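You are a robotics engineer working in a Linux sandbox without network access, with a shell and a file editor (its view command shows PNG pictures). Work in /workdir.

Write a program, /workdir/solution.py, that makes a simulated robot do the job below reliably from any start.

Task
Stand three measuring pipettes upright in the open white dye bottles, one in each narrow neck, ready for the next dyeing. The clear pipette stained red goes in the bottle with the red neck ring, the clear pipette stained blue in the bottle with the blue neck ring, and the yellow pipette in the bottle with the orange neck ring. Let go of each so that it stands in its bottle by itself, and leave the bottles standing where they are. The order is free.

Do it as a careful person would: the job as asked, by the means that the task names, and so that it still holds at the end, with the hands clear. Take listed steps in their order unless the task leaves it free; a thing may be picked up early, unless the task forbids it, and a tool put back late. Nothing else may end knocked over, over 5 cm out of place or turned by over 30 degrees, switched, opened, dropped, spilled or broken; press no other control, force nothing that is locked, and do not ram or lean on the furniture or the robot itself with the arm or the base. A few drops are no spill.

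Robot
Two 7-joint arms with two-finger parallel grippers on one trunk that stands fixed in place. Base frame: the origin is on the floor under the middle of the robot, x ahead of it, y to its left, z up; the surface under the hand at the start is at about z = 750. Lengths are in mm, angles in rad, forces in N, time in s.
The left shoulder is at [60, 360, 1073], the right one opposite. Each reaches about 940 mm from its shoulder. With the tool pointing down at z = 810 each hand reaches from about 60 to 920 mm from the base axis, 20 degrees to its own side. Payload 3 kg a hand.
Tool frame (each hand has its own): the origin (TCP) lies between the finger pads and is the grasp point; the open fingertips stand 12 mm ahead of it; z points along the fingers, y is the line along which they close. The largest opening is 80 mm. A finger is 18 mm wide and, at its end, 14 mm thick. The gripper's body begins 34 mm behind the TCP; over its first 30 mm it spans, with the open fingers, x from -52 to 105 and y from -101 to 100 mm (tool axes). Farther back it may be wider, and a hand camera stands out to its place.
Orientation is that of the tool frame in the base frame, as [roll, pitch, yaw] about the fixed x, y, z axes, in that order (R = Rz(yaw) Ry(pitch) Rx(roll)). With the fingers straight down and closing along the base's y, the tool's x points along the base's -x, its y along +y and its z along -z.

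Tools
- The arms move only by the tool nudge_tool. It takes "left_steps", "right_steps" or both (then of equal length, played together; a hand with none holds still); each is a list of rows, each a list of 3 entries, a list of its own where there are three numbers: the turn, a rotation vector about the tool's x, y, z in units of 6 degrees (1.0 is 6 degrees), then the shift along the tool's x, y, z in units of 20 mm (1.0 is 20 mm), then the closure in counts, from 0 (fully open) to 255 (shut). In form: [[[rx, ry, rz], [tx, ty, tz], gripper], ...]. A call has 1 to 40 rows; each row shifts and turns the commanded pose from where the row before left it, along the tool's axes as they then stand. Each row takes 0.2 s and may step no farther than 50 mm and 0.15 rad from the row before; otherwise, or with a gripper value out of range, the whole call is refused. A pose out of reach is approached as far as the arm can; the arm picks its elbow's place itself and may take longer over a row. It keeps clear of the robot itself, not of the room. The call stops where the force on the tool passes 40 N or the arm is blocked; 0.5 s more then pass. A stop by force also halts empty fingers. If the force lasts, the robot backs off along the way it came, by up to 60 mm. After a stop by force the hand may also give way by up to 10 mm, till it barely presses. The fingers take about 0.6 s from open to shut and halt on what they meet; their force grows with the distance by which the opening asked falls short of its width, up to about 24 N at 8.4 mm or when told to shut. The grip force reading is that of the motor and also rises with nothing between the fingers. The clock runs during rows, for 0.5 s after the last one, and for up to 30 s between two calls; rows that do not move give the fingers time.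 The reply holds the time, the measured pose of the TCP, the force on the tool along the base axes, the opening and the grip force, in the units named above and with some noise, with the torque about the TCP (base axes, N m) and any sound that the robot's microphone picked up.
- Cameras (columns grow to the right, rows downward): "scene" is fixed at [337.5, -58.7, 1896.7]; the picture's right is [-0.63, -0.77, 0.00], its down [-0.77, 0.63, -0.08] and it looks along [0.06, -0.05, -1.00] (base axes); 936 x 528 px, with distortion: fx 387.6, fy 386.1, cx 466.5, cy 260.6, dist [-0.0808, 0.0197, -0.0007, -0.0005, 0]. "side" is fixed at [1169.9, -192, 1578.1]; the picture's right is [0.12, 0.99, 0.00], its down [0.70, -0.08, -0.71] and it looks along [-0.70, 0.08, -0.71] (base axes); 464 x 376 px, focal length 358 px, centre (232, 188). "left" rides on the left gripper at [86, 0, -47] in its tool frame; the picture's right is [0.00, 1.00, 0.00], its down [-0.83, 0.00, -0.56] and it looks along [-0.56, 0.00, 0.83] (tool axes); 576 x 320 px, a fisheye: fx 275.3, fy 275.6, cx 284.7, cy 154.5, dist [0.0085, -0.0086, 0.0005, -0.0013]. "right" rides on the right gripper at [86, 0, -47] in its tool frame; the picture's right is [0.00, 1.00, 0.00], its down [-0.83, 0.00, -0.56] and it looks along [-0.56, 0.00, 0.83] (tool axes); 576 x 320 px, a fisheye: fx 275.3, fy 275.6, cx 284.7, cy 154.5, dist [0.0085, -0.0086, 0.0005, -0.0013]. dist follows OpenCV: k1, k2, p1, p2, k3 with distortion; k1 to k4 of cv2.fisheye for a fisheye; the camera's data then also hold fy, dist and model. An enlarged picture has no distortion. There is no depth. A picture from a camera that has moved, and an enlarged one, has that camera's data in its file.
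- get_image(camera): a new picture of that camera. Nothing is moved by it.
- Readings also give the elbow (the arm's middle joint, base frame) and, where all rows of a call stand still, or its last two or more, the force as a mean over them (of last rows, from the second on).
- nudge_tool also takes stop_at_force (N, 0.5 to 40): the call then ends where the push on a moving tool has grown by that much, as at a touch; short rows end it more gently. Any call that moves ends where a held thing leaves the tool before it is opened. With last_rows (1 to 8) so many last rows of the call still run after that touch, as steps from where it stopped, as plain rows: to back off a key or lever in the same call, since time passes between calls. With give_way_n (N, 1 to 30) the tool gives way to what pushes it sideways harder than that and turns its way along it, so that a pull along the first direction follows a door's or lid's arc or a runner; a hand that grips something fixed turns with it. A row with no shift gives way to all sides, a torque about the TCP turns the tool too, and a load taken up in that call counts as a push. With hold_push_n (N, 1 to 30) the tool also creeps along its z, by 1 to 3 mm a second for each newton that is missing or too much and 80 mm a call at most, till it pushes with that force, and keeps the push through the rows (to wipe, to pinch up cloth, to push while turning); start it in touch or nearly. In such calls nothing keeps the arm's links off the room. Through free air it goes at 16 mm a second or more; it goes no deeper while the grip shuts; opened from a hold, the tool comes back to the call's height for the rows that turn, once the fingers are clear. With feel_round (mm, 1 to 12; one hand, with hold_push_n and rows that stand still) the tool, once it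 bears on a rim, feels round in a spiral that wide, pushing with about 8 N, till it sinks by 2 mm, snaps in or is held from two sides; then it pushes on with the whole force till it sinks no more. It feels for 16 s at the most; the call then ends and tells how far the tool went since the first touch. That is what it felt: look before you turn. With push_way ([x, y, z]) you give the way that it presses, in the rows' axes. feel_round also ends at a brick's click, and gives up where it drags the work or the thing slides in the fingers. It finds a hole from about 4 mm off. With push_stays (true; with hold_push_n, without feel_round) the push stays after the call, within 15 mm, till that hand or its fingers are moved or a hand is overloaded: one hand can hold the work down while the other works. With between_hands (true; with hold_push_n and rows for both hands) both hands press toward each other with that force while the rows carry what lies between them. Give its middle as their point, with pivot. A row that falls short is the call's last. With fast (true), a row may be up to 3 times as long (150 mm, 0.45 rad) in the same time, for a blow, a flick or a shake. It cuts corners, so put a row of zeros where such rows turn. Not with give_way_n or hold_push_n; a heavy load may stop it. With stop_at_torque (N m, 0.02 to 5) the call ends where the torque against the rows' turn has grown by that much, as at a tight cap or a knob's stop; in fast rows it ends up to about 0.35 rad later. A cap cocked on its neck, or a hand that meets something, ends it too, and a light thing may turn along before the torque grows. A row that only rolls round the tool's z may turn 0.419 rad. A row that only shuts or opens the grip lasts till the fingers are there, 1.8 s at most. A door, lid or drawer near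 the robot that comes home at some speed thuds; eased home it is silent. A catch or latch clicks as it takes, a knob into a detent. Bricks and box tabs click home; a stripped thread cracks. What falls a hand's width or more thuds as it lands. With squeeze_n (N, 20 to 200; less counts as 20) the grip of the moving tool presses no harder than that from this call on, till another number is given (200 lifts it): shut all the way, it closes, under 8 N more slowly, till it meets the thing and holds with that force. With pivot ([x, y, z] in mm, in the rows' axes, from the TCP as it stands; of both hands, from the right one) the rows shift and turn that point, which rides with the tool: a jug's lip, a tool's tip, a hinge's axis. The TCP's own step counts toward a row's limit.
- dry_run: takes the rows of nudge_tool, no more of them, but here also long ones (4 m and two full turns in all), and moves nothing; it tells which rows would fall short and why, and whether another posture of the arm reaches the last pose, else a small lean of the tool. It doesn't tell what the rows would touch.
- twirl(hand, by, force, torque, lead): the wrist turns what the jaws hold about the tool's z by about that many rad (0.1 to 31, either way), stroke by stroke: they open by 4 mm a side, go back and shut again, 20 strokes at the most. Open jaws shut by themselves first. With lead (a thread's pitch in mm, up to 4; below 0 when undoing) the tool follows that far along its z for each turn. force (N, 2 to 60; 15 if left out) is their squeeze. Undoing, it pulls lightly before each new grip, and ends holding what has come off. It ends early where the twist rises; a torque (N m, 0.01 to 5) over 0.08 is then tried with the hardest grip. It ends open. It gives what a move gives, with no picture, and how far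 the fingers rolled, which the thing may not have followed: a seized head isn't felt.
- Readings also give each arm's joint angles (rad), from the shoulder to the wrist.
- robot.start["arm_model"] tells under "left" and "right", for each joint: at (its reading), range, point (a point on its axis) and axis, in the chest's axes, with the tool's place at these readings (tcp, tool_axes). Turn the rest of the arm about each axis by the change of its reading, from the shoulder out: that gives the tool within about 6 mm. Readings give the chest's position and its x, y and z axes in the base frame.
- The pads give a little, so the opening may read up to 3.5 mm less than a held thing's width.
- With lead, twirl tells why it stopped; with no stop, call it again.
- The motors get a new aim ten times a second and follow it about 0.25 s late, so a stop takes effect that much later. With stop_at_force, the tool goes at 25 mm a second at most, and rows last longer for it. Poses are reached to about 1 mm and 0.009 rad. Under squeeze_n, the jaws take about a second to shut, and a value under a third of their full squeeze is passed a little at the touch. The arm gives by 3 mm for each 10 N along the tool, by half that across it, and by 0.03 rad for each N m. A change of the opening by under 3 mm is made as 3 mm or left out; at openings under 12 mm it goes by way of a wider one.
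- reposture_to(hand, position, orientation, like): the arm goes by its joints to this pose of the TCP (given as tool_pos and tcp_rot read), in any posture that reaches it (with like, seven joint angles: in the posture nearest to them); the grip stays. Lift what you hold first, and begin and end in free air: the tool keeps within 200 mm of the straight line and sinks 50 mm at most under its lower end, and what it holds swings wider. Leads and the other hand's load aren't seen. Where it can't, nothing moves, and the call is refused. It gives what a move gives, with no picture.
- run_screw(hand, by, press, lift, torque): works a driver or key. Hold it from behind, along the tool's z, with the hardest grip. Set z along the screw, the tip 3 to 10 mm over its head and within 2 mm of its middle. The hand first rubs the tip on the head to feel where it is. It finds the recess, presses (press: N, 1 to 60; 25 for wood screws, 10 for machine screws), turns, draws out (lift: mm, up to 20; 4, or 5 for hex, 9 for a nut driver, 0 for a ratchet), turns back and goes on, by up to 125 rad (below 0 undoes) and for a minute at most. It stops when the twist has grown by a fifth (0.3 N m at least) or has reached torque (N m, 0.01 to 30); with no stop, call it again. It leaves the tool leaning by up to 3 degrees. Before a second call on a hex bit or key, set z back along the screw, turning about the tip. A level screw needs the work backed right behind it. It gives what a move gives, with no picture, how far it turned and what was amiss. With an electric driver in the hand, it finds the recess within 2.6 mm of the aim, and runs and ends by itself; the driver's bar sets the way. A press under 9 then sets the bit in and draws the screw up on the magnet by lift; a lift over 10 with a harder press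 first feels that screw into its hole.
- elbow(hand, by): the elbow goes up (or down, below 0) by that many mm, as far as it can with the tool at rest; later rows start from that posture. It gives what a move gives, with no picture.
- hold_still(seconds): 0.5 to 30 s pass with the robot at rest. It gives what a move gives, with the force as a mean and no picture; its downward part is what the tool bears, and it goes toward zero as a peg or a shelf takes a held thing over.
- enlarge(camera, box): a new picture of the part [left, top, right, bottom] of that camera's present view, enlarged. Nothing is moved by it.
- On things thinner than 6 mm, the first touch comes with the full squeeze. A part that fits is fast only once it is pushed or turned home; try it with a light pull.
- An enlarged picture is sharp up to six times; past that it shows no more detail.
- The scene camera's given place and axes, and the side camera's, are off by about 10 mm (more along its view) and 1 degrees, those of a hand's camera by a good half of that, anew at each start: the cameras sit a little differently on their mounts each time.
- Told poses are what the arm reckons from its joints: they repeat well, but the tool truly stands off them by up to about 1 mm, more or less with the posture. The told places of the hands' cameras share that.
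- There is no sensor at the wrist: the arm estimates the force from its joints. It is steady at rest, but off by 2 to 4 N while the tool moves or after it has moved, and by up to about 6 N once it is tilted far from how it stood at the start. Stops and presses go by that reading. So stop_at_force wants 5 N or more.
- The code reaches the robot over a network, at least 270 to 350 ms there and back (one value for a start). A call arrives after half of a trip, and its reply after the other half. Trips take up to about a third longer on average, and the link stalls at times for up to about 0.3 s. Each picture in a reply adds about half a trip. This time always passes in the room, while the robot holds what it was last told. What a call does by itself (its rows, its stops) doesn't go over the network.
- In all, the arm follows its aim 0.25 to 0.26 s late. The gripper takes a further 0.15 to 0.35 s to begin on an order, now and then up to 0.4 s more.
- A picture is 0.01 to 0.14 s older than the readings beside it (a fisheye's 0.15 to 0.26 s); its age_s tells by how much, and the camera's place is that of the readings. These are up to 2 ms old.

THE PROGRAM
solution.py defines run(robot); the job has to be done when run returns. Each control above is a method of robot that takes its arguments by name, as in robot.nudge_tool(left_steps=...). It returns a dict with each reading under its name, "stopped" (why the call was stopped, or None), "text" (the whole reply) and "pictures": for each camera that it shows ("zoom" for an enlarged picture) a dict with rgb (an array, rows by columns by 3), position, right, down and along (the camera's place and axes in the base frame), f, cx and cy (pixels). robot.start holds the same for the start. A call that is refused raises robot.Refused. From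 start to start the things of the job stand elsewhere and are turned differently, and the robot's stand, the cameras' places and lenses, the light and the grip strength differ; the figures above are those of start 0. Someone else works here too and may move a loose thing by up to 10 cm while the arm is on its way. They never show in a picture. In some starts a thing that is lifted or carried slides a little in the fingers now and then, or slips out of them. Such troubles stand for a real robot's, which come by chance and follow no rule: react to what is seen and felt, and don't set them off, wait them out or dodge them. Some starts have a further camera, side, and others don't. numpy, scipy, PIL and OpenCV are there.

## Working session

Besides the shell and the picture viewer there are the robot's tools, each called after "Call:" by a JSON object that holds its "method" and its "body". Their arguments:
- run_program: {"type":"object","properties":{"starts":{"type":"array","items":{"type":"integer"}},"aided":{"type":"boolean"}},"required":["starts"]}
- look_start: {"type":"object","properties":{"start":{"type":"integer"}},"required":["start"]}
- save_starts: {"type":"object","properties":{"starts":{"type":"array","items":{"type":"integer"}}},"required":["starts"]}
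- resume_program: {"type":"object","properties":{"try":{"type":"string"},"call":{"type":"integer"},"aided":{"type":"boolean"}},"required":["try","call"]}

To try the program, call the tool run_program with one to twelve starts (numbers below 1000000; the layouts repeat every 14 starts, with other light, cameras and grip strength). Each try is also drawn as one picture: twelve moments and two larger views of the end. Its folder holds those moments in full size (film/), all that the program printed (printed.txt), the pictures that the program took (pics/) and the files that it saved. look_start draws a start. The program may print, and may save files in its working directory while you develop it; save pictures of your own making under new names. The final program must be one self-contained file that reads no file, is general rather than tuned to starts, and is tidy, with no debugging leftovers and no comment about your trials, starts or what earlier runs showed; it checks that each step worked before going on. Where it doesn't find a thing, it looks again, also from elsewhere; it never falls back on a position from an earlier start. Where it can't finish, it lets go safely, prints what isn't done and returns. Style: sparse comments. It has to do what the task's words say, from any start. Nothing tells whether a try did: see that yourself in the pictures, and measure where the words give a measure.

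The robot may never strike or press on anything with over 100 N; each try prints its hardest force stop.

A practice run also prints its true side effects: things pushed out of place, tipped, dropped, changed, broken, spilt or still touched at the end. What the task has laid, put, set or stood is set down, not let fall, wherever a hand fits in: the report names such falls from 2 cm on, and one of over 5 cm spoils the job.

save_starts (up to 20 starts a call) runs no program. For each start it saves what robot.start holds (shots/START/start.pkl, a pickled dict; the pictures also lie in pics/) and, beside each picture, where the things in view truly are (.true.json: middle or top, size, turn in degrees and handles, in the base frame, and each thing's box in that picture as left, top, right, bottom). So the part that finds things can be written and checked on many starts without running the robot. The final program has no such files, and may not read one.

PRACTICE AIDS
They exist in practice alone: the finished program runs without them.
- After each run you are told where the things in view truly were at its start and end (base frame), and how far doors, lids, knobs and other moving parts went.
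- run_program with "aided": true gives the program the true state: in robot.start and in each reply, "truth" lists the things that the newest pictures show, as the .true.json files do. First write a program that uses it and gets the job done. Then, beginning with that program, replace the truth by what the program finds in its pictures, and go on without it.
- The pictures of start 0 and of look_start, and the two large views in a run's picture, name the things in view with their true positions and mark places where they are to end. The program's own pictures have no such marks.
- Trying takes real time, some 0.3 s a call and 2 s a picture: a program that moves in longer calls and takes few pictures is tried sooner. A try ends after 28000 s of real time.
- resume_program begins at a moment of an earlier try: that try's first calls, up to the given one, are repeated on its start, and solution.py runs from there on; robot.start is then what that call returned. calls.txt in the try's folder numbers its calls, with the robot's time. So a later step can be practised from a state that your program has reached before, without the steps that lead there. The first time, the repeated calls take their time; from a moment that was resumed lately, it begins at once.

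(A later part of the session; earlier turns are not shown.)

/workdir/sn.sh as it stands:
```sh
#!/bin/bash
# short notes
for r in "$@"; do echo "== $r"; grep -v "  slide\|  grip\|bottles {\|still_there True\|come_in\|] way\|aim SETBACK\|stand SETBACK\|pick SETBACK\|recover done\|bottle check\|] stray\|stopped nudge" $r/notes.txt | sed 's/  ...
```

```bash
cd /workdir; ./sn.sh runs/023_start201 | sed -n '1,75p'
```

```text
== runs/023_start201
[ 22   38s] find_rods 13s 10 0.67 [586. 268. 754.] [0.0, 0.0, 0.0] | 0.60 [705. -49. 801.] [0.87, 0.0, 0.0] | 0.53 [ 820. -235.  801.] [0.0, 0.81, 0.0] | 0.52 [315.  49. 
[ 22   38s] survey done
[ 34   90s] find_rods 17s 6 0.63 [316.  49. 755.] [0.0, 0.0, 1.0]
[ 36  122s] plan_grip 1s left u=56 a=90 flip=1 roll=0 open=34 cost 1.39 [313.5  -7.  763. ] 0.93 m=[315.7  48.7 754.8] a=[-0.04, -0.998, 0.037]
[ 46  146s] pick done yellow
[ 46  146s] FAULT ('bottle', 'yellow', (50, 60, 0))
[ 50  163s] put_down done yellow
[ 63  184s] find_rods 10s 6 0.68 [510. 103. 754.] [0.0, 0.0, 1.0] | 0.62 [705. -49. 802.] [-0.08, 0.0, 0.0]
[ 64  207s] plan_grip 1s left u=56 a=75 flip=-1 roll=-0 open=34 cost 1.52 [551.4  65.8 763.8] 0.98 m=[509.9 103.  754.4] a=[0.743, -0.668, 0.034]
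[ 74  233s] pick done yellow
[ 77  241s] hover left 0s cost 0.69 depth 110.0 z [-0.84, 0.48, -0.26]
[ 83  252s] fit_load 0.3s left 0.62 m=[-45.1  -3.8  21. ] a=[0.966, -0.003, -0.26] shift 8.2 w 6.5
[ 83  252s]   go failed left
[ 88  262s]   go failed right
[ 88  262s]   go failed right
[ 90  266s] find_rods 6s 3 0.35 [588.  23. 788.] [0.0, 0.0, 0.0]
[ 90  266s] survey done
[ 91  278s] hover left 0s cost 0.42 depth 108.1 z [-0.83, 0.49, -0.26]
[ 96  290s] fit_load 0.3s left 0.65 m=[-49.5  -4.2  22.3] a=[0.965, -0.001, -0.262] shift 4.7 w 6.5
[108  314s] find_rods 8s 5 0.56 [ 819. -235.  800.] [0.0, 0.77, 0.0] | 0.49 [705. -49. 800.] [0.98, 0.0, 0.0]
[108  314s] survey done
[112  342s] hover left 0s cost 0.53 depth 110.0 z [-0.84, 0.48, -0.26]
[117  353s] fit_load 0.3s left 0.64 m=[-51.5  -3.4  21.9] a=[0.964, -0.0, -0.265] shift 2.2 w 6.5
[129  376s] find_rods 8s 5 0.65 [585. 272. 753.] [0.0, 0.0, 0.0] | 0.52 [ 820. -235.  799.] [0.0, 0.86, 0.0] | 0.46 [705. -49. 801.] [0.97, 0.0, 0.0]
[129  376s] survey done
[133  404s] hover left 0s cost 0.55 depth 110.0 z [-0.83, 0.48, -0.27]
[139  415s] fit_load 0.3s left 0.65 m=[-52.3  -3.8  26.5] a=[0.949, -0.001, -0.314] shift 8.2 w 6.5
[152  439s] find_rods 8s 5 0.64 [705. -49. 800.] [0.97, 0.0, 0.0] | 0.46 [ 820. -235.  800.] [0.0, 0.66, 0.0]
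[152  439s] survey done
[155  464s] hover left 0s cost 0.56 depth 110.0 z [-0.82, 0.48, -0.31]
[160  474s] fit_load 0.3s left 0.62 m=[-50.4  -3.6  25.5] a=[0.95, -0.001, -0.313] shift 2.2 w 6.5
[172  500s] find_rods 8s 5 0.62 [705. -50. 801.] [0.92, 0.0, 0.0] | 0.56 [ 820. -234.  799.] [0.0, 0.88, 0.0]
[172  500s] survey done
[175  527s] hover left 0s cost 0.68 depth 110.0 z [-0.92, -0.25, -0.31]
[181  537s] fit_load 0.3s left 0.68 m=[-50.5  -3.2  37.3] a=[0.885, 0.004, -0.466] shift 23.6 w 6.5
[191  555s]   go failed right
[191  555s] find_rods 6s 4 0.55 [ 820. -234.  798.] [0.0, 0.9, 0.0] | 0.53 [706. -50. 800.] [0.9, 0.0, 0.0]
[191  555s] survey done
[194  577s] hover left 0s cost 0.55 depth 110.0 z [-0.23, 0.85, -0.47]
[205  599s] fit_load 0.3s left 0.65 m=[-50.5  -3.3  40.6] a=[0.861, 0.002, -0.508] shift 6.6 w 6.5
[216  621s] find_rods 8s 5 0.62 [705. -49. 800.] [0.96, 0.0, 0.0] | 0.56 [ 819. -235.  799.] [0.0, 0.88, 0.0] | 0.45 [ 782. -452.  763.] [0.0, 0.0, 0.0] | 0.43 [710. -50.
[216  621s] survey done
[220  651s] hover left 0s cost 0.53 depth 110.0 z [-0.61, 0.61, -0.51]
[228  665s] fit_load 0.3s left 0.66 m=[-45.9  -3.2  50.7] a=[0.774, -0.007, -0.633] shift 22.3 w 6.5
[233  675s]   go failed right
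[238  686s] find_rods 6s 4 0.62 [705. -49. 799.] [0.99, 0.0, 0.0] | 0.50 [ 820. -235.  795.] [0.0, 0.84, 0.0] | 0.42 [ 776. -374.  763.] [0.0, 0.01, 0.0]
[238  686s] survey done
[242  708s] hover left 0s cost 0.61 depth 110.0 z [-0.75, -0.19, -0.63]
[247  718s] fit_load 0.3s left 0.68 m=[-44.6  -2.5  57.5] a=[0.723, -0.003, -0.691] shift 12.2 w 6.3
[252  729s] hover left 0s cost 0.55 depth 110.0 z [-0.51, 0.51, -0.69]
[260  743s] fit_load 0.4s left 0.69 m=[-44.6  -3.   57.4] a=[0.723, -0.0, -0.691] shift 0.7 w 6.1
[267  758s] stand done yellow
[281  788s] find_rods 11s 6 0.63 [705. -50. 801.] [0.98, 0.0, 0.0] | 0.50 [ 820. -235.  799.] [0.0, 0.53, 0.0]
[283  820s] plan_grip 4s right u=-18 a=76 flip=1 roll=0 open=24 cost 0.38 [722.  -57.9 797.9] 0.93 m=[705.5 -49.6 800.6] a=[-0.819, 0.407, 0.404]
[292  845s] pick done red
[295  852s] hover right 0s cost 1.52 depth 40.0 z [-0.84, 0.49, -0.24]
[301  864s] fit_load 0.4s right 0.40 m=[-16.9  -0.6   2.2] a=[-0.98, 0.002, -0.2] shift 5.0 w 6.7
[302  867s] hover right 0s cost 0.94 depth 40.0 z [-0.85, 0.49, -0.2]
[307  882s] fit_load 0.4s right 0.40 m=[-16.7  -1.1   2.6] a=[-0.979, -0.002, -0.206] shift 0.9 w 6.7
[307  882s] FAULT ('slide_aim', 'red', -14, 0)
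[320  913s] hand_over done red
[323  921s] stand done red
[339  957s] find_rods 12s 6 0.61 [ 820. -235.  800.] [0.0, 0.81, 0.0]
[341  990s] plan_grip 7s right u=-18 a=76 flip=1 roll=0 open=34 cost 0.00 [ 820.7 -252.8  802.3] 0.86 m=[ 819.8 -234.8  799.7] a=[-0.053, 0.999, -0.002]
[350 1017s] pick done blue
[353 1025s] hover right 0s cost 3.11 depth 36.2 z [-0.84, 0.49, -0.24]
[359 1036s] fit_load 0.4s right 0.49 m=[-15.8  -0.9  -0.8] a=[-0.967, 0.009, -0.255] shift 3.3 w 6.8
[359 1036s] FAULT ('bottle_aim', 'blue', (30, 30, 0))
[366 1051s] hover right 0s cost 2.84 depth 37.0 z [-0.68, 0.69, -0.25]
[370 1059s] fit_load 0.4s right 0.43 m=[-15.4   0.1  -0.3] a=[-0.966, 0.005, -0.259] shift 1.6 w 6.8
[375 1071s] hover right 1s cost 2.83 depth 40.0 z [-0.83, 0.49, -0.26]
[380 1081s] fit_load 0.4s right 0.50 m=[-16.   -0.5  -0.9] a=[-0.966, 0.008, -0.257] shift 1.3 w 6.8
[393 1111s] hand_over done blue
[396 1119s] stand done blue
```

```bash
cd /workdir; ./sn.sh runs/023_start200 | grep -A9 FAULT; ./sn.sh runs/023_start203 | sed -n '/FAULT/,/stand done red/p'; ./sn.sh runs/023_start202 | grep -A12 "FAULT"
```

```text
[ 34   87s] FAULT ('rod', 'yellow', (-30, 40, 0))
[ 35  113s] plan_grip SETBACK neither hand finds room for a grip on the pipette
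[ 47  131s] find_rods 13s 6 0.75 [636. 317. 755.] [0.0, 0.0, 0.0] | 0.74 [581. 189. 754.] [0.0, 0.0, 1.0]
[ 59  166s] find_rods 11s 6 0.76 [581. 189. 755.] [0.0, 0.0, 1.0] | 0.72 [636. 317. 755.] [0.0, 0.0, 0.0]
[ 60  190s] plan_grip 1s left u=56 a=75 flip=1 roll=-4 open=38 cost 3.07 [526.9 178.7 766.6] 1.06 m=[581.3 189.4 754.8] a=[-0.982, -0.183, 0.036]
[ 69  214s] pick done yellow
[ 72  220s] hover left 0s cost 1.11 depth 110.0 z [-0.93, 0.25, -0.26]
[ 77  229s] fit_load 0.3s left 0.70 m=[51.2  3.8 21.9] a=[-0.971, -0.002, -0.239] shift 5.3 w 6.4
[ 82  240s] hover left 0s cost 0.84 depth 110.0 z [-0.69, 0.69, -0.24]
[ 89  251s] fit_load 0.3s left 0.72 m=[51.8  3.6 22.8] a=[-0.971, -0.0, -0.238] shift 1.1 w 6.4
--
[123  347s] FAULT ('bottle', 'red', (60, -50, 0))
[126  354s] hover right 0s cost 2.22 depth 40.0 z [-0.46, 0.8, -0.37]
[130  361s] fit_load 0.4s right 0.47 m=[-20.4  -1.   -0.7] a=[-0.923, 0.002, -0.385] shift 2.0 w 6.7
[136  372s]   go failed left
[136  372s]   go failed left
[138  376s] find_rods 4s 3 0.78 [636. 317. 754.] [0.0, 0.0, 0.0]
[138  376s] survey done
[142  398s] hover right 1s cost 2.28 depth 38.9 z [-0.65, 0.65, -0.38]
[146  404s] fit_load 0.3s right 0.38 m=[-19.1   0.    0.2] a=[-0.921, -0.017, -0.39] shift 3.0 w 6.7
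[158  434s] hand_over done red
--
[210  605s] FAULT ('slide', 'blue', 12, 15)
[213  614s] hover right 0s cost 3.49 depth 30.2 z [-0.97, 0.26, 0.02]
[218  624s] fit_load 0.4s right 0.43 m=[-16.2   0.8   0.7] a=[-0.962, -0.002, -0.273] shift 26.5 w 6.7
[223  636s] hover right 1s cost 2.17 depth 38.5 z [-0.68, 0.68, -0.27]
[227  643s] fit_load 0.4s right 0.49 m=[-16.1  -0.3   0.3] a=[-0.962, 0.007, -0.273] shift 1.8 w 6.7
[239  673s] hand_over done blue
[242  680s] stand done blue
[248  690s] fit_standing 0.59 m=[425.6 223.1 827.6] a=[-0.178, -0.085, 0.98]
[252  697s] fit_standing 0.62 m=[442.   96.8 827.5] a=[0.027, -0.009, 1.0]
[259  711s] fit_standing 0.43 m=[385.9 -38.4 831.6] a=[0.223, -0.156, 0.962]
[ 88  260s] FAULT ('drop_at', 'red', (560, 60, 960))
[ 89  263s] went True
[ 93  273s] hover right 0s cost 2.08 depth 40.0 z [-0.46, 0.8, -0.37]
[102  290s] fit_standing 0.14 m=[439.  100.4 834.7] a=[0.181, -0.225, 0.957]
[106  297s] fit_standing 0.11 m=[428.5 102.  839.6] a=[0.216, -0.155, 0.964]
[125  333s]   go failed left
[127  337s] find_rods 13s 9 0.70 [636. 317. 754.] [0.0, 0.0, 0.0] | 0.56 [552.  81. 754.] [0.62, 0.0, 0.0] | 0.46 [ 872. -186.  797.] [0.0, 0.87, 0.0] | 0.45 [ 839. -402.
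[127  337s] survey done
[139  385s] find_rods 11s 6 0.61 [552.  80. 755.] [0.43, 0.0, 0.0]
[141  411s] plan_grip 5s right u=-8 a=76 flip=1 roll=-0 open=34 cost 1.50 [559.9  77.4 764.4] 0.73 m=[552.1  80.4 754.9] a=[-0.932, 0.361, 0.037]
[151  440s] pick done red
[154  447s] hover right 0s cost 1.99 depth 40.0 z [-0.49, 0.84, -0.24]
[158  454s] fit_load 0.4s right 0.39 m=[-7.9  1.6  5.8] a=[-0.842, -0.02, -0.539] shift 26.5 w 6.8
[158  454s] hover SETBACK the hands have no room at the bottle
[164  484s] put_down done red
[178  507s] find_rods 10s 6 0.68 [635. 317. 755.] [0.0, 0.0, 0.0] | 0.58 [586. 176. 755.] [0.38, 0.0, 0.0]
[179  531s] plan_grip 8s right u=12 a=76 flip=1 roll=-0 open=34 cost 1.30 [596.3 169.6 764.4] 0.69 m=[586.3 175.7 755. ] a=[0.851, -0.524, 0.036]
[189  563s] pick done red
[192  572s] hover right 1s cost 2.59 depth 40.0 z [-0.84, 0.49, -0.24]
[197  582s] fit_load 0.4s right 0.49 m=[11.5  1.5 13. ] a=[-0.973, -0.006, -0.232] shift 3.0 w 6.8
[210  615s] hand_over done red
[213  622s] stand done red
[173  521s] FAULT ('drop_lift', 'blue')
[179  535s] hover right 1s cost 2.90 depth 30.2 z [-0.46, 0.8, -0.37]
[187  551s] fit_standing 0.10 m=[381.8  -1.2 827.1] a=[0.092, 0.17, 0.981]
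[191  558s] fit_standing 0.09 m=[393.9   1.1 828.1] a=[0.077, 0.164, 0.983]
[208  592s]   go failed left
[212  600s] find_rods 12s 9 0.72 [636. 368. 757.] [0.0, 0.0, 0.0] | 0.61 [ 871. -133.  801.] [0.0, 0.91, 0.0] | 0.59 [637. 367. 761.] [0.0, 0.0, 0.0]
[212  600s] survey done
[227  666s] find_rods 13s 6 0.61 [ 872. -133.  800.] [0.0, 0.82, 0.0]
[229  699s] plan_grip 5s right u=-28 a=76 flip=1 roll=-24 open=34 cost 0.26 [ 871.4 -161.4  804.3] 0.85 m=[ 871.5 -133.4  800.1] a=[-0.064, 0.998, -0.002]
[238  726s] pick done blue
[242  736s] hover right 0s cost 3.52 depth 24.3 z [-0.84, 0.49, -0.24]
[247  745s] fit_load 0.4s right 0.41 m=[-26.2   0.   -0.7] a=[-0.975, -0.004, -0.223] shift 3.5 w 6.5
[259  776s] hand_over done blue
```

```bash
cd /workdir; ls; cat build.sh; wc -l src/*; cat src/80_job.py
```

```text
__pycache__
build.sh
dev_collect.py
dev_faults.py
dev_tail.py
dv.py
explib.py
faults.txt
kin.py
lg.py
lib.py
mont.py
ortho.py
pics
runs
shots
sn.sh
solution.py
src
src_v1
src_v2
start0
summ.py
t_bot.py
t_cal.py
t_cal2.py
t_col.py
t_core.py
t_det.py
t_det2.py
t_det3.py
t_det4.py
t_err.py
t_fit.py
t_halo.py
t_lay.py
t_lay2.py
t_lay3.py
t_load.py
t_miss.py
t_miss2.py
t_miss3.py
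t_miss4.py
t_miss5.py
t_pics.py
t_plan.py
t_plan2.py
t_plan3.py
t_prof.py
t_prof2.py
t_q.py
t_rel.py
t_rel2.py
t_show.py
t_stand.py
t_terr.py
t_x.py
t_x2.py
t_x3.py
t_y.py
t_z.py
v
#!/bin/bash
cd /workdir
case "$1" in
  final) cat src/*.py > solution.py ;;
  faults) cat src/*.py dev_tail.py dev_faults.py > solution.py ;;
  *) cat src/*.py dev_tail.py > solution.py ;;
esac
python -m py_compile solution.py
  111 src/10_base.py
  170 src/20_body.py
  119 src/30_view.py
  101 src/35_calib.py
  205 src/40_find.py
   72 src/42_bottles.py
   40 src/43_held.py
   88 src/44_relief.py
   77 src/50_terrain.py
  165 src/60_motion.py
  257 src/70_plans.py
  175 src/75_look.py
  217 src/80_job.py
 1797 total


# ---------------------------------------------------------------- the job

class Job(Observer):
    def pick(self, colour):
        """Take the pipette from where it lies; gives the hand that holds it."""
        rod = self.locate(colour)
        for arm in self.arms.values():
            self.park(arm)
        arm, grip, posture = self.plan_grip(rod, colour)
        before = grip.p - APPROACH * grip.inward
        self.grip(arm, grip.opening)
        self.swing(arm, posture)
        self.approach(arm, before + 50 * UP, grip.R)
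        if not self.still_there(arm, rod):
            raise Setback("the pipette is not where it lay")
        self.approach(arm, before, grip.R)
        self.reach_in(arm, grip, feel=rod.at(BULB)[2] < TABLE + 13)
        self.grip(arm, 0)
        self.check_hold(arm)
        arm.load, self.sightings[colour] = grip.load, []
        self.withdraw(arm)
        self.check_hold(arm)
        return arm

    def approach(self, arm, p, R):
        if not self.slide(arm, p, R, touch=BUMP):
            raise Setback(f"the {arm.side} hand met something on its way")

    def reach_in(self, arm, grip, feel):
        """Bring the open fingers round the pipette; with feel they find the table by touch and stop just over it."""
        for _ in range(2):
            if self.slide(arm, grip.p + 6 * feel * grip.inward, grip.R, step=2.0, touch=TOUCH) and not feel:
                return
            if (grip.p - arm.p) @ grip.inward < 3.5:
                self.slide(arm, arm.p - 1.2 * grip.inward, grip.R)
                return
        raise Setback("the fingers met something beside the pipette")

    def come_in(self, arm, p, R, q, way=UP):
        """Go through free air to a place that way off this pose, and from there straight to it."""
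        posture = self.standoff(arm, p, R, q, way)
        if posture is None:
            raise NoWay(f"the {arm.side} hand has no room to come in")
        self.swing(arm, posture)
        self.approach(arm, p, R)

    def hover(self, arm, colour):
        """Hold the pipette upright with its tip over the rim; gives the pose that it is to be lowered to."""
        plan = self.plan_standing(arm, arm.load, colour)
        if not plan:
            raise Setback("the hands have no room at the bottle")
        above = plan.p + (plan.depth + HOVER) * UP
        if np.linalg.norm(above - arm.p) < 40 and np.trace(arm.R.T @ plan.R) > 2.85:
            self.approach(arm, above, plan.R)
        else:
            self.park(self.other(arm))
            self.withdraw(arm)
            self.come_in(arm, above, plan.R, plan.q)
        return plan

    def aim(self, arm, colour):
        """Hover and correct till the other hand sees the pipette in line with the neck; gives the way down."""
        for _ in range(5):
            plan = self.hover(arm, colour)
            self.check_hold(arm)
            points = self.terrain.bottles[colour] + np.outer((-10, 0, 20, 45, 70, 95), UP)
            if by_stem(arm.load):
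                points = np.vstack([points[:3], arm.held().at(np.array([-50, 35, 55, HALF]))])
            views = self.watch(self.other(arm), points, arm.R[:, 1], [plan.q, (plan.q + arm.q) / 2])
            self.measure_load(arm, views)
            if colour not in self.note_bottles(views):
                self.withdraw(arm)
                self.survey()
                continue
            misses = arm.held().at(np.array([-HALF, HALF])) - self.terrain.bottles[colour]
            descent, room = misses[0, 2] + plan.depth, arm.p[2] - plan.p[2]
            if np.linalg.norm(misses[:, :2], axis=1).max() < 4 and misses[0, 2] > 8 and descent < room + 6:
                return -np.append(misses[:, :2].mean(0), min(descent, room))
        raise Setback("the pipette does not come to rest over the neck")

    def offer(self, arm, colour):
        """Hold the pipette out in free air, and measure how it sits in the fingers."""
        self.park(self.other(arm))
        plan = self.plan_offer(arm, arm.load, colour)
        if not plan:
            raise Setback("the hands find no way to pass the pipette")
        self.swing(arm, plan.q)
        self.check_hold(arm)
        self.measure_load(arm, self.watch(self.other(arm), arm.held().at(np.arange(-50, 71, 20)), arm.R[:, 1]))

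    def hand_over(self, giver, colour, depth=None):
        """In free air, or with the tip that deep in the bottle, the other hand takes the bulb; gives that hand."""
        taker, load = self.other(giver), giver.load
        plan = self.plan_taking(giver, load, Hold(0.0, giver.p, giver.R, giver.q, depth),
                                self.taking_grips(giver, load, colour, depth))
        if not plan:
            raise Setback("the other hand does not reach the bulb")
        axis, path = giver.held().axis, giver.p + way_out(load) @ giver.R.T
        self.grip(taker, TAKING_OPENING)
        try:
            self.come_in(taker, plan.p, plan.R, plan.q, axis)
            self.check_hold(giver)
            self.grip(taker, 0)
            self.check_hold(taker)
        except Setback:
            self.grip(taker, TAKING_OPENING)
            self.withdraw(taker, axis)
            self.park(taker)
            raise
        taker.load = giver.held().to_tool(taker.p, taker.R)
        self.let_go(giver, TAKING_OPENING)
        self.slide(giver, path[2], touch=BUMP)
        self.slide(giver, path[-1], step=15.0)
        self.withdraw(giver)
        self.park(giver)
        return taker

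    def stand(self, arm, colour):
        """Lower the held pipette onto its bottle's floor and let go."""
        way = self.aim(arm, colour)
        rim, bottom, R = self.terrain.bottles[colour], arm.p + way, arm.R

        def depth():
            return rim[2] - arm.held().at(-HALF)[2]

        for stop in (-6, ENTRY):
            self.approach(arm, np.append(bottom[:2], max(bottom[2], arm.p[2] + depth() - stop)), R)
            self.check_entry(arm, rim)
        if by_stem(arm.load):
            arm = self.hand_over(arm, colour, depth())
            bottom, R = arm.p - (SEATED - depth()) * UP, arm.R
        self.check_hold(arm)
        if not self.slide(arm, bottom, R, touch=BUMP) and arm.p[2] - bottom[2] > 15:
            raise Setback("the pipette met something in the bottle")
        self.let_go(arm, RELEASE_OPENING)
        self.slide(arm, arm.p + 70 * UP, R, step=15.0)
        self.terrain.mark(colour, filled=True)
        self.withdraw(arm)

    def let_go(self, arm, opening):
        self.grip(arm, opening)
        arm.load = None

    def put_down(self, arm, colour):
        """Lay the held pipette on a free part of the table."""
        self.park(self.other(arm))
        p, R, posture = self.plan_laying(arm, colour)
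        self.swing(arm, posture)
        self.slide(arm, p, R, touch=TOUCH)
        self.sightings[colour] = [arm.held()]
        self.let_go(arm, 30.0)
        self.withdraw(arm)

    def recover(self):
        """Bring both hands into free air, and open those that have lost their hold."""
        for arm in self.arms.values():
            if arm.opening == 0 and not (arm.load and arm.holds()):
                self.let_go(arm, 30.0)
            self.withdraw(arm)

    def holder(self):
        return next((arm for arm in self.arms.values() if arm.load), None)

    def place(self, colour):
        """One attempt at a pipette, from wherever the last one ended."""
        arm = self.holder() or self.pick(colour)
        if self.standing_cost(arm, arm.load, colour) == np.inf:
            self.put_down(arm, colour)
            arm = self.pick(colour)
        if by_stem(arm.load) and colour not in WET:
            self.offer(arm, colour)
            arm = self.hand_over(arm, colour)
        self.stand(arm, colour)

    def attempt(self, colour, step, *arguments):
        """Run a step and give its answer; after a setback, clear the hands and give False."""
        try:
            return step(*arguments) is not False
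        except Setback as setback:
            print(f"{colour} pipette: {setback}")
            with contextlib.suppress(Setback):
                self.recover()
            return False

    def deliver(self, colour, boldness):
        """Try a few times to stand one pipette, and end with empty hands."""
        for tries in range(3):
            self.jitter = 0.5 * (tries + boldness)
            if self.attempt(colour, self.place, colour):
                break
            if not self.holder() and not self.sightings[colour] and self.attempt(colour, self.stands, colour):
                break
        for _ in range(4):
            if self.holder():
                self.attempt(colour, self.put_down, self.holder(), colour)

    def work(self):
        missing = COLOURS
        for boldness in range(4):
            for colour in missing:
                if not self.holder():
                    self.deliver(colour, boldness)
            self.jitter = 0.0
            missing = [colour for colour in COLOURS if not self.attempt(colour, self.stands, colour)]
            if not missing:
                break
        for arm in self.arms.values():
            with contextlib.suppress(Setback):
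                self.park(arm)
        for colour in missing:
            print(f"Not done: the {colour} pipette is not seen standing in its bottle.")


def run(robot):
    Job(robot).work()
```

```bash
cd /workdir; cat src/75_look.py src/70_plans.py
```

```text
# ---------------------------------------------------------------- looking for things

# For the left hand, mirrored for the right: x and y of the spot looked at, azimuth, tilt and spin of the camera.
SURVEY = ((420, 230, 0, 5, 0), (430, 20, 90, 15, 60), (780, 30, 0, 25, 20), (790, 290, 30, 12, -30),
          (600, 170, 180, 25, 120))


def sight_blocked(arm, eyes, points):
    """For each eye and each point, whether this arm hides it."""
    lines = points[:, None] + np.linspace(0.03, 1, 30)[:, None] * (eyes[:, None, None] - points[:, None])
    centres, radii = arm.balls(arm.q[None])
    links = np.linalg.norm(lines[..., None, :] - centres[0, :HAND], axis=-1) - radii[:HAND]
    gaps = np.minimum(box_distance((lines - arm.p) @ arm.R, hand_boxes(arm.width)), links.min(-1))
    return gaps.min(2) < 4


class Observer(Planner):
    """Keeps what the hands' cameras have shown: the bottles, the terrain and the likely places of the pipettes."""

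    def __init__(self, robot):
        super().__init__(robot)
        self.calibration = Calibration(list(self.cameras.values()))
        self.sightings = {colour: [] for colour in COLOURS}
        self.surveys = 0

    def free_arms(self, point):
        """The empty hands, the one nearer to the point first."""
        arms = [arm for arm in self.arms.values() if not arm.load]
        return sorted(arms, key=lambda arm: np.linalg.norm(arm.shoulder - point))

    def survey(self):
        """Look over the whole table, each time from somewhat different places."""
        views, spread = [], min(self.surveys, 1)
        self.surveys += 1
        for arm in self.free_arms(-UP):
            self.park(self.other(arm))
            mirror, own = np.sign(arm.shoulder[1]), []
            for row in SURVEY:
                x, y, azimuth, tilt, spin = row + spread * self.random.normal(0, (50, 50, 40, 5, 10))
                target = np.array([x, mirror * y, TABLE + 20])
                eyes = target - np.outer((440, 490), heading(rad(-mirror * azimuth), rad(tilt - 90)))
                spins = rad(-mirror * (spin + np.array([0, -15, 15, -40, 40])))
                if self.look_from(arm, target, eyes, np.array([0.0, 2.0]), spins):
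                    own.append(self.snap(arm, target, 230))
            if own:
                balance_colours(self.cameras[arm.side], own)
            views += own
        self.calibration.add(views)
        self.terrain.bottles.update(find_bottles(views))
        rods = find_rods(views)
        self.sightings = {colour: stained(views, rods, colour)[:2] for colour in COLOURS}
        self.terrain.work = [rods[0].middle for rods in self.sightings.values() if rods]
        self.terrain.measure(views, np.array([640.0, 0.0]), 600)

    def note_bottles(self, views):
        """Take over the bottles' places from these views; gives the colours of those seen."""
        known = self.terrain.bottles
        found = {colour: rim for colour, rim in find_bottles(views).items()
                 if np.linalg.norm(rim - known.get(colour, rim)) < 140}
        known.update(found)
        self.terrain.changed()
        return set(found)

    def views_round(self, target):
        """Pictures of a spot on the table from round about it."""
        views = []
        azimuth, tilt, distance = grid(rad(np.arange(0, 360, 30)), rad([8, 20, 30]), (320, 390)).T
        sights = heading(azimuth, np.pi / 2 - tilt)
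        for arm in self.free_arms(target):
            self.park(self.other(arm))
            while len(views) < 6:
                cost = self.shaken((distance - 320) / 100 + 2 * np.abs(tilt - rad(22)))
                for view in views:
                    apart = np.linalg.norm(sights - unit(view.position - target), axis=1)
                    cost = cost + np.interp(apart, (0.15, 0.25, 0.55), (50, 4, 0))
                few = np.argsort(cost)[:min((cost < 20).sum(), 36)]
                if not self.look_from(arm, target, target + (distance[:, None] * sights)[few], cost[few]):
                    break
                views.append(self.snap(arm, target, 170))
            if len(views) >= 3:
                return views
        raise Setback("the cameras cannot get round the pipette")

    def locate(self, colour):
        """The pipette's pose from close by, with the terrain round it."""
        if not self.sightings[colour] or colour not in self.terrain.bottles:
            self.survey()
        if colour not in self.terrain.bottles:
            raise Setback("its bottle is not in sight")
        sightings = self.sightings[colour]
        while sightings:
            guess = sightings.pop(0)
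            target = guess.at(CAP) - 50 * unit(guess.axis * [1, 1, 0])
            views = self.views_round(target)
            self.calibration.add(views)
            self.note_bottles(views)
            rods = [rod for rod in stained(views, find_rods(views, target), colour) if rod.score > 0.42]
            sightings[:0] = rods[:1]
            if rods and rods[0].score > 0.62 and np.linalg.norm(rods[0].at(CAP - 50) - target) < 45:
                self.terrain.work.append(rods[0].middle)
                self.terrain.mark(colour, filled=False)
                self.terrain.measure(views, target, 190, rods[:1])
                self.terrain.leave_out(rods[0])
                return rods[0]
            if rods and rods[0].distance(guess) < 10:
                sightings.pop(0)
        raise Setback("the pipette is not in sight")

    def still_there(self, arm, rod):
        """Whether the hand's own camera sees the pipette where it lay."""
        view = self.snap(arm, rod.at(np.array([-HALF, HALF])), 40)
        shown = OUTLINE[view.shows(rod.at(OUTLINE[:, 0]))]
        return len(shown) > 30 and stray(view, rod, shown) < 5

    def watch(self, arm, points, sideways, reserved=(), earlier=()):
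        """Two more pictures from round a line of points, best along sideways, keeping the other arm's postures free."""
        target, line = points.mean(0), points[-1] - points[0]
        azimuth, elevation, distance = grid(rad(np.arange(0, 360, 15)), rad([25, 38, 52]), (270, 340)).T
        sights = heading(azimuth, elevation)
        eyes = target + distance[:, None] * sights
        own = self.shaken(6 * sight_blocked(self.other(arm), eyes, points).mean(1) + elevation
                          + (distance - 270) / 200 + np.maximum(np.linalg.norm(eyes - arm.shoulder, axis=1) - 650, 0) / 100)
        views = list(earlier)
        for weight in (2, 1):
            cost = own + weight * (1 - np.abs(sights @ sideways))
            for view in views:
                planes = unit(np.cross(line, sights)), unit(np.cross(line, view.position - target))
                cost += np.interp(np.linalg.norm(np.cross(*planes), axis=1), (0.3, 0.5, 0.8), (20, 3, 0))
            order = np.argsort(cost)
            if not any(self.look_from(arm, target, eyes[few], cost[few], reserved=reserved)
                       for few in (order[:36], order[36:100])):
                raise Setback(f"the {arm.side} camera finds no place to watch from")
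            views.append(self.snap(arm, points, 60))
        return views

    def measure_load(self, arm, views):
        """Find how the pipette sits in the fingers."""
        self.check_hold(arm)
        load = fit_load(views, arm)
        if load.score < 0.2:
            raise Setback("the pipette does not show clearly in the fingers")
        arm.load = load

    def check_entry(self, arm, rim):
        """See from the other hand that the bottle and the pipette over it are still in line."""
        self.check_hold(arm)
        view = self.snap(self.other(arm), np.array([rim - 10 * UP, arm.held().at(BULB_FROM)]), 60)
        seen, support = fit_bottle([view], rim, 1.0)
        moved = support < 0.2 or np.linalg.norm(np.cross(seen - rim, unit(rim - view.position))) > 3
        if moved and not sight_blocked(arm, view.position[None], rim[None]).any():
            raise Setback("the bottle has moved")
        outline = free_part(OUTLINE, arm.load)
        points = arm.held().at(outline[:, 0])
        outline = outline[(points[:, 2] > rim[2] + 3) & ~sight_blocked(arm, view.position[None], points)[0]]
        if len(outline) > 20 and stray(view, arm.held(), outline) > 4:
            raise Setback("the pipette has shifted in the fingers")

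    def check_hold(self, arm):
        if not arm.holds():
            raise Setback("the pipette is not in the fingers")

    def stands(self, colour):
        """Whether the pictures show a bulb rising from this pipette's bottle; a faint one is looked at again."""
        if colour not in self.terrain.bottles:
            return False
        arm, views = self.free_arms(self.terrain.bottles[colour])[0], []
        self.park(self.other(arm))
        for enough in (0.4, 0.28):
            views = self.watch(arm, self.terrain.bottles[colour] + np.outer((-20, 0, 20, 40), UP), np.zeros(3), earlier=views)
            if colour in self.note_bottles(views) and fit_standing(views, self.terrain.bottles[colour]).score > enough:
                self.terrain.mark(colour, filled=True)
                return True
        return False


# ---------------------------------------------------------------- choosing grips and poses

def grips_on(rod, u, slant, roll, flip):
    """Tool poses that pinch the pipette at u, and the ways of approach square to it.

    At no slant the fingers point along the pipette to its tip, with no roll they come from above,
    and with a positive flip the camera is on the tip's side."""
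    u, slant, roll, flip = (np.asarray(part, float)[:, None] for part in np.broadcast_arrays(u, slant, roll, flip))
    level, upper = across(rod.axis)
    inward = -np.cos(roll) * upper - np.sin(roll) * level
    z = np.sin(slant) * inward - np.cos(slant) * rod.axis
    x = -flip * (np.sin(slant) * rod.axis + np.cos(slant) * inward)
    return rod.at(u[:, 0]), np.stack([x, np.cross(z, x), z], -1), inward


def poses_holding(load, middles, axes, spins):
    """Tool poses that give a held pipette these middles and axes, each with its spin about the axis."""
    middles, axes, spins = np.broadcast_arrays(middles, axes, np.asarray(spins)[:, None])
    R = turn(axes * spins) @ np.array([turn_between(load.axis, axis) for axis in axes])
    return middles - R @ load.middle, R


def by_stem(load):
    return load.place_of(np.zeros(3)) < BULB_FROM + 4


def way_out(load):
    """Places in the tool frame along which the open hand leaves the pipette: straight back, then slanting up."""
    return RETREAT @ np.array([unit(load.axis * load.axis[2] - UP), load.axis])


def hands_gap(p, R):
    """The gap between one hand and the other at these poses in its tool frame, with the fingers open or shut."""
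    fingers = np.vstack([finger_boxes(TAKING_OPENING), finger_boxes(6)])
    skin, boxes = np.vstack([box_skin(PALM_BOXES, 45), box_skin(fingers, 14)]), np.vstack([PALM_BOXES, fingers])
    return np.minimum(box_distance(place(p, R, skin), boxes), box_distance((skin - p[:, None]) @ R, boxes)).min(1)


def second_grips(load):
    """Where the other hand can take a held pipette by its bulb: poses in the holder's tool frame, and costs."""
    rolls = rad(np.arange(0, 360, 30))
    u, slant, roll, flip = np.vstack([grid((58, 66), [0], rolls, [1]), grid([60], [rad(40)], rolls, (1, -1))]).T
    level, upper = across(load.axis)
    p, R, _ = grips_on(load, u, slant, np.arctan2(level[1], upper[1]) + roll, flip)
    gaps = np.min([hands_gap(p - shift, R) - np.linalg.norm(shift) / 20
                   for shift in (-40 * load.axis, *way_out(load))], axis=0)
    cost = 0.5 * np.abs(np.sin(roll)) + 0.3 * slant + 0.04 * (u - 58) + 0.1 * np.maximum(16 - gaps, 0)
    return p[gaps > 6], R[gaps > 6], cost[gaps > 6]


class Planner(Body):
    """Chooses among sampled poses by cost; after setbacks the costs are jittered so that other ones get a turn."""

    def __init__(self, robot):
        super().__init__(robot)
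        self.jitter = 0.0

    def shaken(self, cost):
        return cost + self.jitter * self.random.random(cost.shape)

    def working_postures(self, arm, p, R):
        q, cost = self.postures(arm, p, R)
        return q, np.where(self.link_room(arm, q) > 5, cost, np.inf)

    def plan_standing(self, arm, load, colour):
        """The best pose with the pipette on the bottle's floor or, if it is held by the stem, part way in."""
        depth, slack = (ENTRY, ENTRY - 14) if by_stem(load) else (SEATED, 12)
        p, R = poses_holding(load, self.terrain.bottles[colour] + (HALF - depth) * UP, UP, rad(np.arange(0, 360, 15)))
        short = np.maximum(3 - self.skin_room(p, R, finger_skin(RELEASE_OPENING, 6), 2), 0)
        for shift in way_out(load)[:None if by_stem(load) else 1]:
            short = np.maximum(short, 6 - self.skin_room(p + R @ shift, R, PALM_SKIN, 6))
        p, R, short = (part[short < slack] for part in (p + short[:, None] * UP, R, short))
        if not len(p):
            return None
        q, cost = self.working_postures(arm, p, R)
        cost[~arm.inverse(p + 135 * UP, R, q)[1]] = np.inf
        cost += 0.05 * np.clip(15 - self.skin_room(p, R, PALM_SKIN, 20), 0, 20) + 2 * short / slack
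        cost += np.clip(np.linalg.norm(R - arm.R, axis=(1, 2)), 0, 0.3) * (load is arm.load)
        return self.best_hold(arm, load, colour, map(Hold, self.shaken(cost), p, R, q, depth - short))

    def plan_offer(self, arm, load, colour):
        """The best pose for passing the pipette to the other hand in free air."""
        x, z, lean, spins = grid((450, 550), TABLE + np.array([260, 330]), rad([0, 30, 55]), rad(np.arange(0, 360, 30))).T
        axes = heading(-np.sign(arm.shoulder[1]) * np.pi / 2, np.pi / 2 - lean)
        p, R = poses_holding(load, np.column_stack([x, 0 * x, z]), axes, spins)
        q, cost = self.postures(arm, p, R)
        cost = np.where(self.room(arm, q) > 14, cost + (z - z.min()) / 200, np.inf)
        return self.best_hold(arm, load, colour, map(Hold, self.shaken(cost), p, R, q, itertools.repeat(None)))

    def best_hold(self, arm, load, colour, holds):
        """The cheapest of these; for a pipette held by the stem the other hand's taking it counts too."""
        holds = sorted((hold for hold in holds if hold.cost < np.inf), key=lambda hold: hold.cost)
        if not holds or not by_stem(load):
            return next(iter(holds), None)
        best, grips = None, self.taking_grips(arm, load, colour, holds[0].depth)
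        for hold in holds:
            if best and hold.cost > best.cost - 1:
                break
            taking = self.plan_taking(arm, load, hold, grips)
            if taking and (not best or hold.cost + taking.cost < best.cost):
                best = hold._replace(cost=hold.cost + taking.cost)
        return best

    def taking_grips(self, giver, load, colour, depth):
        """The other hand's grips on the bulb; away from the bottle they bear the cost of getting there."""
        p, R, cost = second_grips(load)
        if depth is None:
            loads = [load.to_tool(*pose) for pose in zip(p, R)]
            kinds = [tuple(taken.axis.round(1)) for taken in loads]
            onward = {kind: self.standing_cost(self.other(giver), taken, colour)
                      for kind, taken in dict(zip(kinds, loads)).items()}
            cost = cost + [onward[kind] for kind in kinds]
        return p, R, cost

    def plan_taking(self, giver, load, hold, grips):
        """The pose in which the other hand takes the bulb from the giver, who then backs out of its way."""
        taker = self.other(giver)
        path = hold.p + way_out(load) @ hold.R.T
        out, reached = giver.inverse(path[[2, -1]], hold.R, [hold.q] * 2)
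        if (not len(grips[2]) or not reached.all() or own_gap(giver, out).min() < 0
                or self.link_room(giver, out).min() < 5 or self.skin_room(path, hold.R[None], PALM_SKIN, 6).min() < 4):
            return None
        p, R = hold.p + grips[0] @ hold.R.T, hold.R @ grips[1]
        q, cost = self.postures(taker, p, R)
        seated = p if hold.depth is None else p - (SEATED - hold.depth) * UP
        low, reached = taker.inverse(seated, R, q, rounds=12)
        high, reached_high = taker.inverse(p + 100 * hold.R @ load.axis, R, q, rounds=12)
        gap = np.min([arms_gap(taker, own, giver, other[None], hands=False)
                      for own, other in ((q, hold.q), (high, hold.q), (q, out[0]), (q, out[1]))], axis=0)
        clear = (reached & reached_high & (gap > 15) & (self.link_room(taker, low) > 5)
                 & (self.skin_room(seated, R, PALM_SKIN, 6) > 6))
        cost = self.shaken(np.where(clear, cost + grips[2] + np.maximum(50 - gap, 0) / 50, np.inf))
        best = cost.argmin()
        return Hold(cost[best], p[best], R[best], q[best], hold.depth) if cost[best] < np.inf else None

    def standing_cost(self, arm, load, colour):
        """What it costs to stand the pipette, allowing that a bulb may pitch a little in the fingers."""
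        if by_stem(load):
            plan = (self.plan_standing if colour in WET else self.plan_offer)(arm, load, colour)
            return plan.cost + HANDOVER_COST if plan else np.inf
        spins = turn(np.outer(rad([0, -8, 8]), [0, 1, 0]))
        plans = [self.plan_standing(arm, load.from_tool(np.zeros(3), spin), colour) for spin in spins]
        return np.mean([plan.cost if plan else 8.0 for plan in plans]) if plans[0] else np.inf

    def swivels_freely(self, rod, u, skew):
        """Whether the pipette has room to turn on the table about the place u."""
        places = np.arange(-HALF, HALF + 1, 4.0)
        swept = rod.at(u) + (rod.at(places) - rod.at(u)) @ turn(np.outer(np.linspace(0, -skew, 16), UP))
        return self.terrain.clearance(swept, 10).min() > -4

    def free_grips(self, rod, wet):
        """Grips on a lying pipette that leave the hand clear; one that is skewed swivels it as the fingers shut."""
        lying = rod.at(BULB)[2] < TABLE + 13
        rolls = rad([0, -4, 4] if lying else [0, -12, 12, -24, 24, -36, 36])
        rows = grid(np.arange(-48, 13, 10), rad([60, 68, 76, 90, 105, 120]), rolls, (1, -1))
        if not wet:
            rows = np.vstack([rows, grid([BULB_GRIP], rad([30, 45, 60, 75, 90]), rolls, (1, -1))])
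        u, slant, roll, _ = rows.T
        centres, square, square_inward = grips_on(rod, *rows.T)
        styles = [(34.0, 0.0, 0.0), (24.0, 0.0, 0.2 if wet else 0.5)]
        styles += [(34 + 0.3 * abs(skew), rad(skew), 0.5 + abs(skew) / 30) for skew in (-42, -30, -15, 15, 30, 42) if lying]
        found = []
        for opening, skew, surcharge in styles:
            R, inward = turn(skew * UP) @ square, square_inward @ turn(skew * UP).T
            skin = np.vstack([finger_skin(opening), finger_skin(2 * radius_at(BULB))])
            needed, wanted = ((gap - self.skin_room(centres, R, skin, reach)) / -inward[:, 2]
                              for gap, reach in ((0.5, 2), (4, 6)))
            shallow = np.maximum(needed, np.clip(wanted, 0, 5))
            bite = 12 * np.sin(slant) + 9 * np.abs(np.cos(slant)) - shallow
            p = centres - shallow[:, None] * inward
            for i in np.nonzero(bite > np.where(u > BULB_FROM, 3.8, 2.4))[0]:
                path, turns = p[i] - np.outer((0, APPROACH / 2, APPROACH), inward[i]), np.tile(R[i], (3, 1, 1))
                load = rod.to_tool(centres[i] - shallow[i] * square_inward[i], square[i])
                if (self.skin_room(path, turns, PALM_SKIN, 4).min() < 3
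                        or self.skin_room(path[1:], turns[1:], skin, 2).min() < 1
                        or box_distance(load.at(np.linspace(-HALF, HALF, 38)), PALM_BOXES).min() < 10
                        or skew and not self.swivels_freely(rod, u[i], skew)):
                    continue
                tight = (np.clip(10 - self.skin_room(path[:1], turns[:1], PALM_SKIN, 12)[0], 0, 15) / 15
                         + np.clip(wanted[i] - shallow[i], 0, 10) / 7)
                cost = surcharge + tight + 0.25 * max(8 - bite[i], 0) + 1.5 * roll[i] ** 2
                found.append(Grip(cost, p[i], R[i], inward[i], opening, load, tuple(rows[i, [0, 1, 3]])))
        return found

    def rank_grips(self, rod, colour):
        """Rows of (cost up to the bottle, own cost, hand, grip, posture), the cheapest first."""
        grips, options = self.free_grips(rod, colour in WET), []
        for arm in self.arms.values() if grips else ():
            q, cost = self.working_postures(arm, np.array([g.p for g in grips]), np.array([g.R for g in grips]))
            cost = self.shaken(cost + [grip.cost for grip in grips])
            options += [(cost[i], arm, grips[i], q[i]) for i in np.nonzero(np.isfinite(cost))[0]]
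        onward, rows = {}, []
        for cost, arm, grip, q in sorted(options, key=lambda option: option[0] + HANDOVER_COST * by_stem(option[2].load)):
            key = arm.side, grip.kind
            alike = sum(known[0] == arm.side and known[1][1:] == grip.kind[1:] and onward[known] < np.inf for known in onward)
            least = cost + (HANDOVER_COST + 1) * by_stem(grip.load)
            if key not in onward and alike < 2 and least < min((row[0] for row in rows), default=np.inf):
                onward[key] = self.standing_cost(arm, grip.load, colour)
            rows.append((cost + onward.get(key, np.inf), cost, arm, grip, q))
        return sorted(rows, key=lambda row: row[:2])

    def plan_grip(self, rod, colour):
        """The hand, the grip and the posture above it that lead to the bottle most easily."""
        for _, _, arm, grip, q in self.rank_grips(rod, colour)[:25]:
            arm.load = grip.load
            posture = self.standoff(arm, grip.p - APPROACH * grip.inward, grip.R, q, UP)
            arm.load = None
            if posture is not None and self.route(arm, posture) is not None:
                return arm, grip, posture
        raise Setback("neither hand finds room for a grip on the pipette")

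    def free_sites(self, count):
        """Middles and axes for a pipette on bare table beyond the bottles, with room for a hand to take it again."""
        terrain, front = self.terrain, min(rim[0] for rim in self.terrain.bottles.values()) - BODY
        middles = self.random.uniform((front, -450, TABLE), (front + 450, 450, TABLE), (20000, 3))
        axes = heading(self.random.uniform(0, 2 * np.pi, len(middles)), rad(2))
        frames = np.stack([axes, np.cross(UP, axes)], 1)
        own, palm = (middles[:, None] + points @ frames
                     for points in (grid(np.linspace(-HALF, HALF, 9), [0]), grid((0, BULB), range(-100, 101, 25))))
        rough = terrain.heights(20)[terrain.cells(own)].max(1) - TABLE - 6
        crowded = terrain.heights(30)[terrain.cells(palm)].max(1) - TABLE - 35
        cost = np.maximum(rough, 0) / 2 + np.clip(crowded, 0, 20) / 3 + 100 * (own[..., 0].min(1) < front)
        few = np.argsort(cost)[:count]
        return middles[few], axes[few], cost[few]

    def layings(self, arm):
        """Poses with the held pipette low over free sites, each with a posture in free air above it."""
        middles, axes, site_cost = self.free_sites(100)
        site, spins, rise = grid(range(len(middles)), rad(np.arange(0, 360, 20)), (0, 0.15)).T
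        site = site.astype(int)
        p, R = poses_holding(arm.load, middles[site], unit(axes[site] + np.outer(rise, UP)), spins)
        lift = -np.min([self.skin_room(p, R, arm.load.at(np.arange(-HALF, HALF + 1, 4.0)), 10) - 4,
                        self.skin_room(p, R, finger_skin(30, 6), 4) - 1, self.skin_room(p, R, PALM_SKIN, 10) - 4], axis=0)
        few = np.argsort(site_cost[site] + lift / 4)[:200]
        site, lift, p, R = site[few], lift[few], p[few] + lift[few, None] * UP, R[few]
        q, cost = self.working_postures(arm, p, R)
        cost += site_cost[site] + lift / 4
        while np.isfinite(cost).any():
            i = cost.argmin()
            cost[site == site[i]] = np.inf
            posture = self.standoff(arm, p[i], R[i], q[i], UP)
            if posture is not None and self.route(arm, posture) is not None:
                yield p[i], R[i], posture

    def plan_laying(self, arm, colour):
        """The best way to lay the held pipette down, if possible so that it can be taken on to its bottle."""
        options = list(itertools.islice(self.layings(arm), 8))
        if not options:
            raise Setback("the hand reaches no free place to lay the pipette")
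        for p, R, posture in options:
            laid = arm.load.from_tool(p, R)
            laid = Rod(np.append(laid.middle[:2], TABLE + 6), laid.axis * [1, 1, 0])
            if any(np.isfinite(row[0]) for row in self.rank_grips(laid, colour)):
                return p, R, posture
        return options[0]
```

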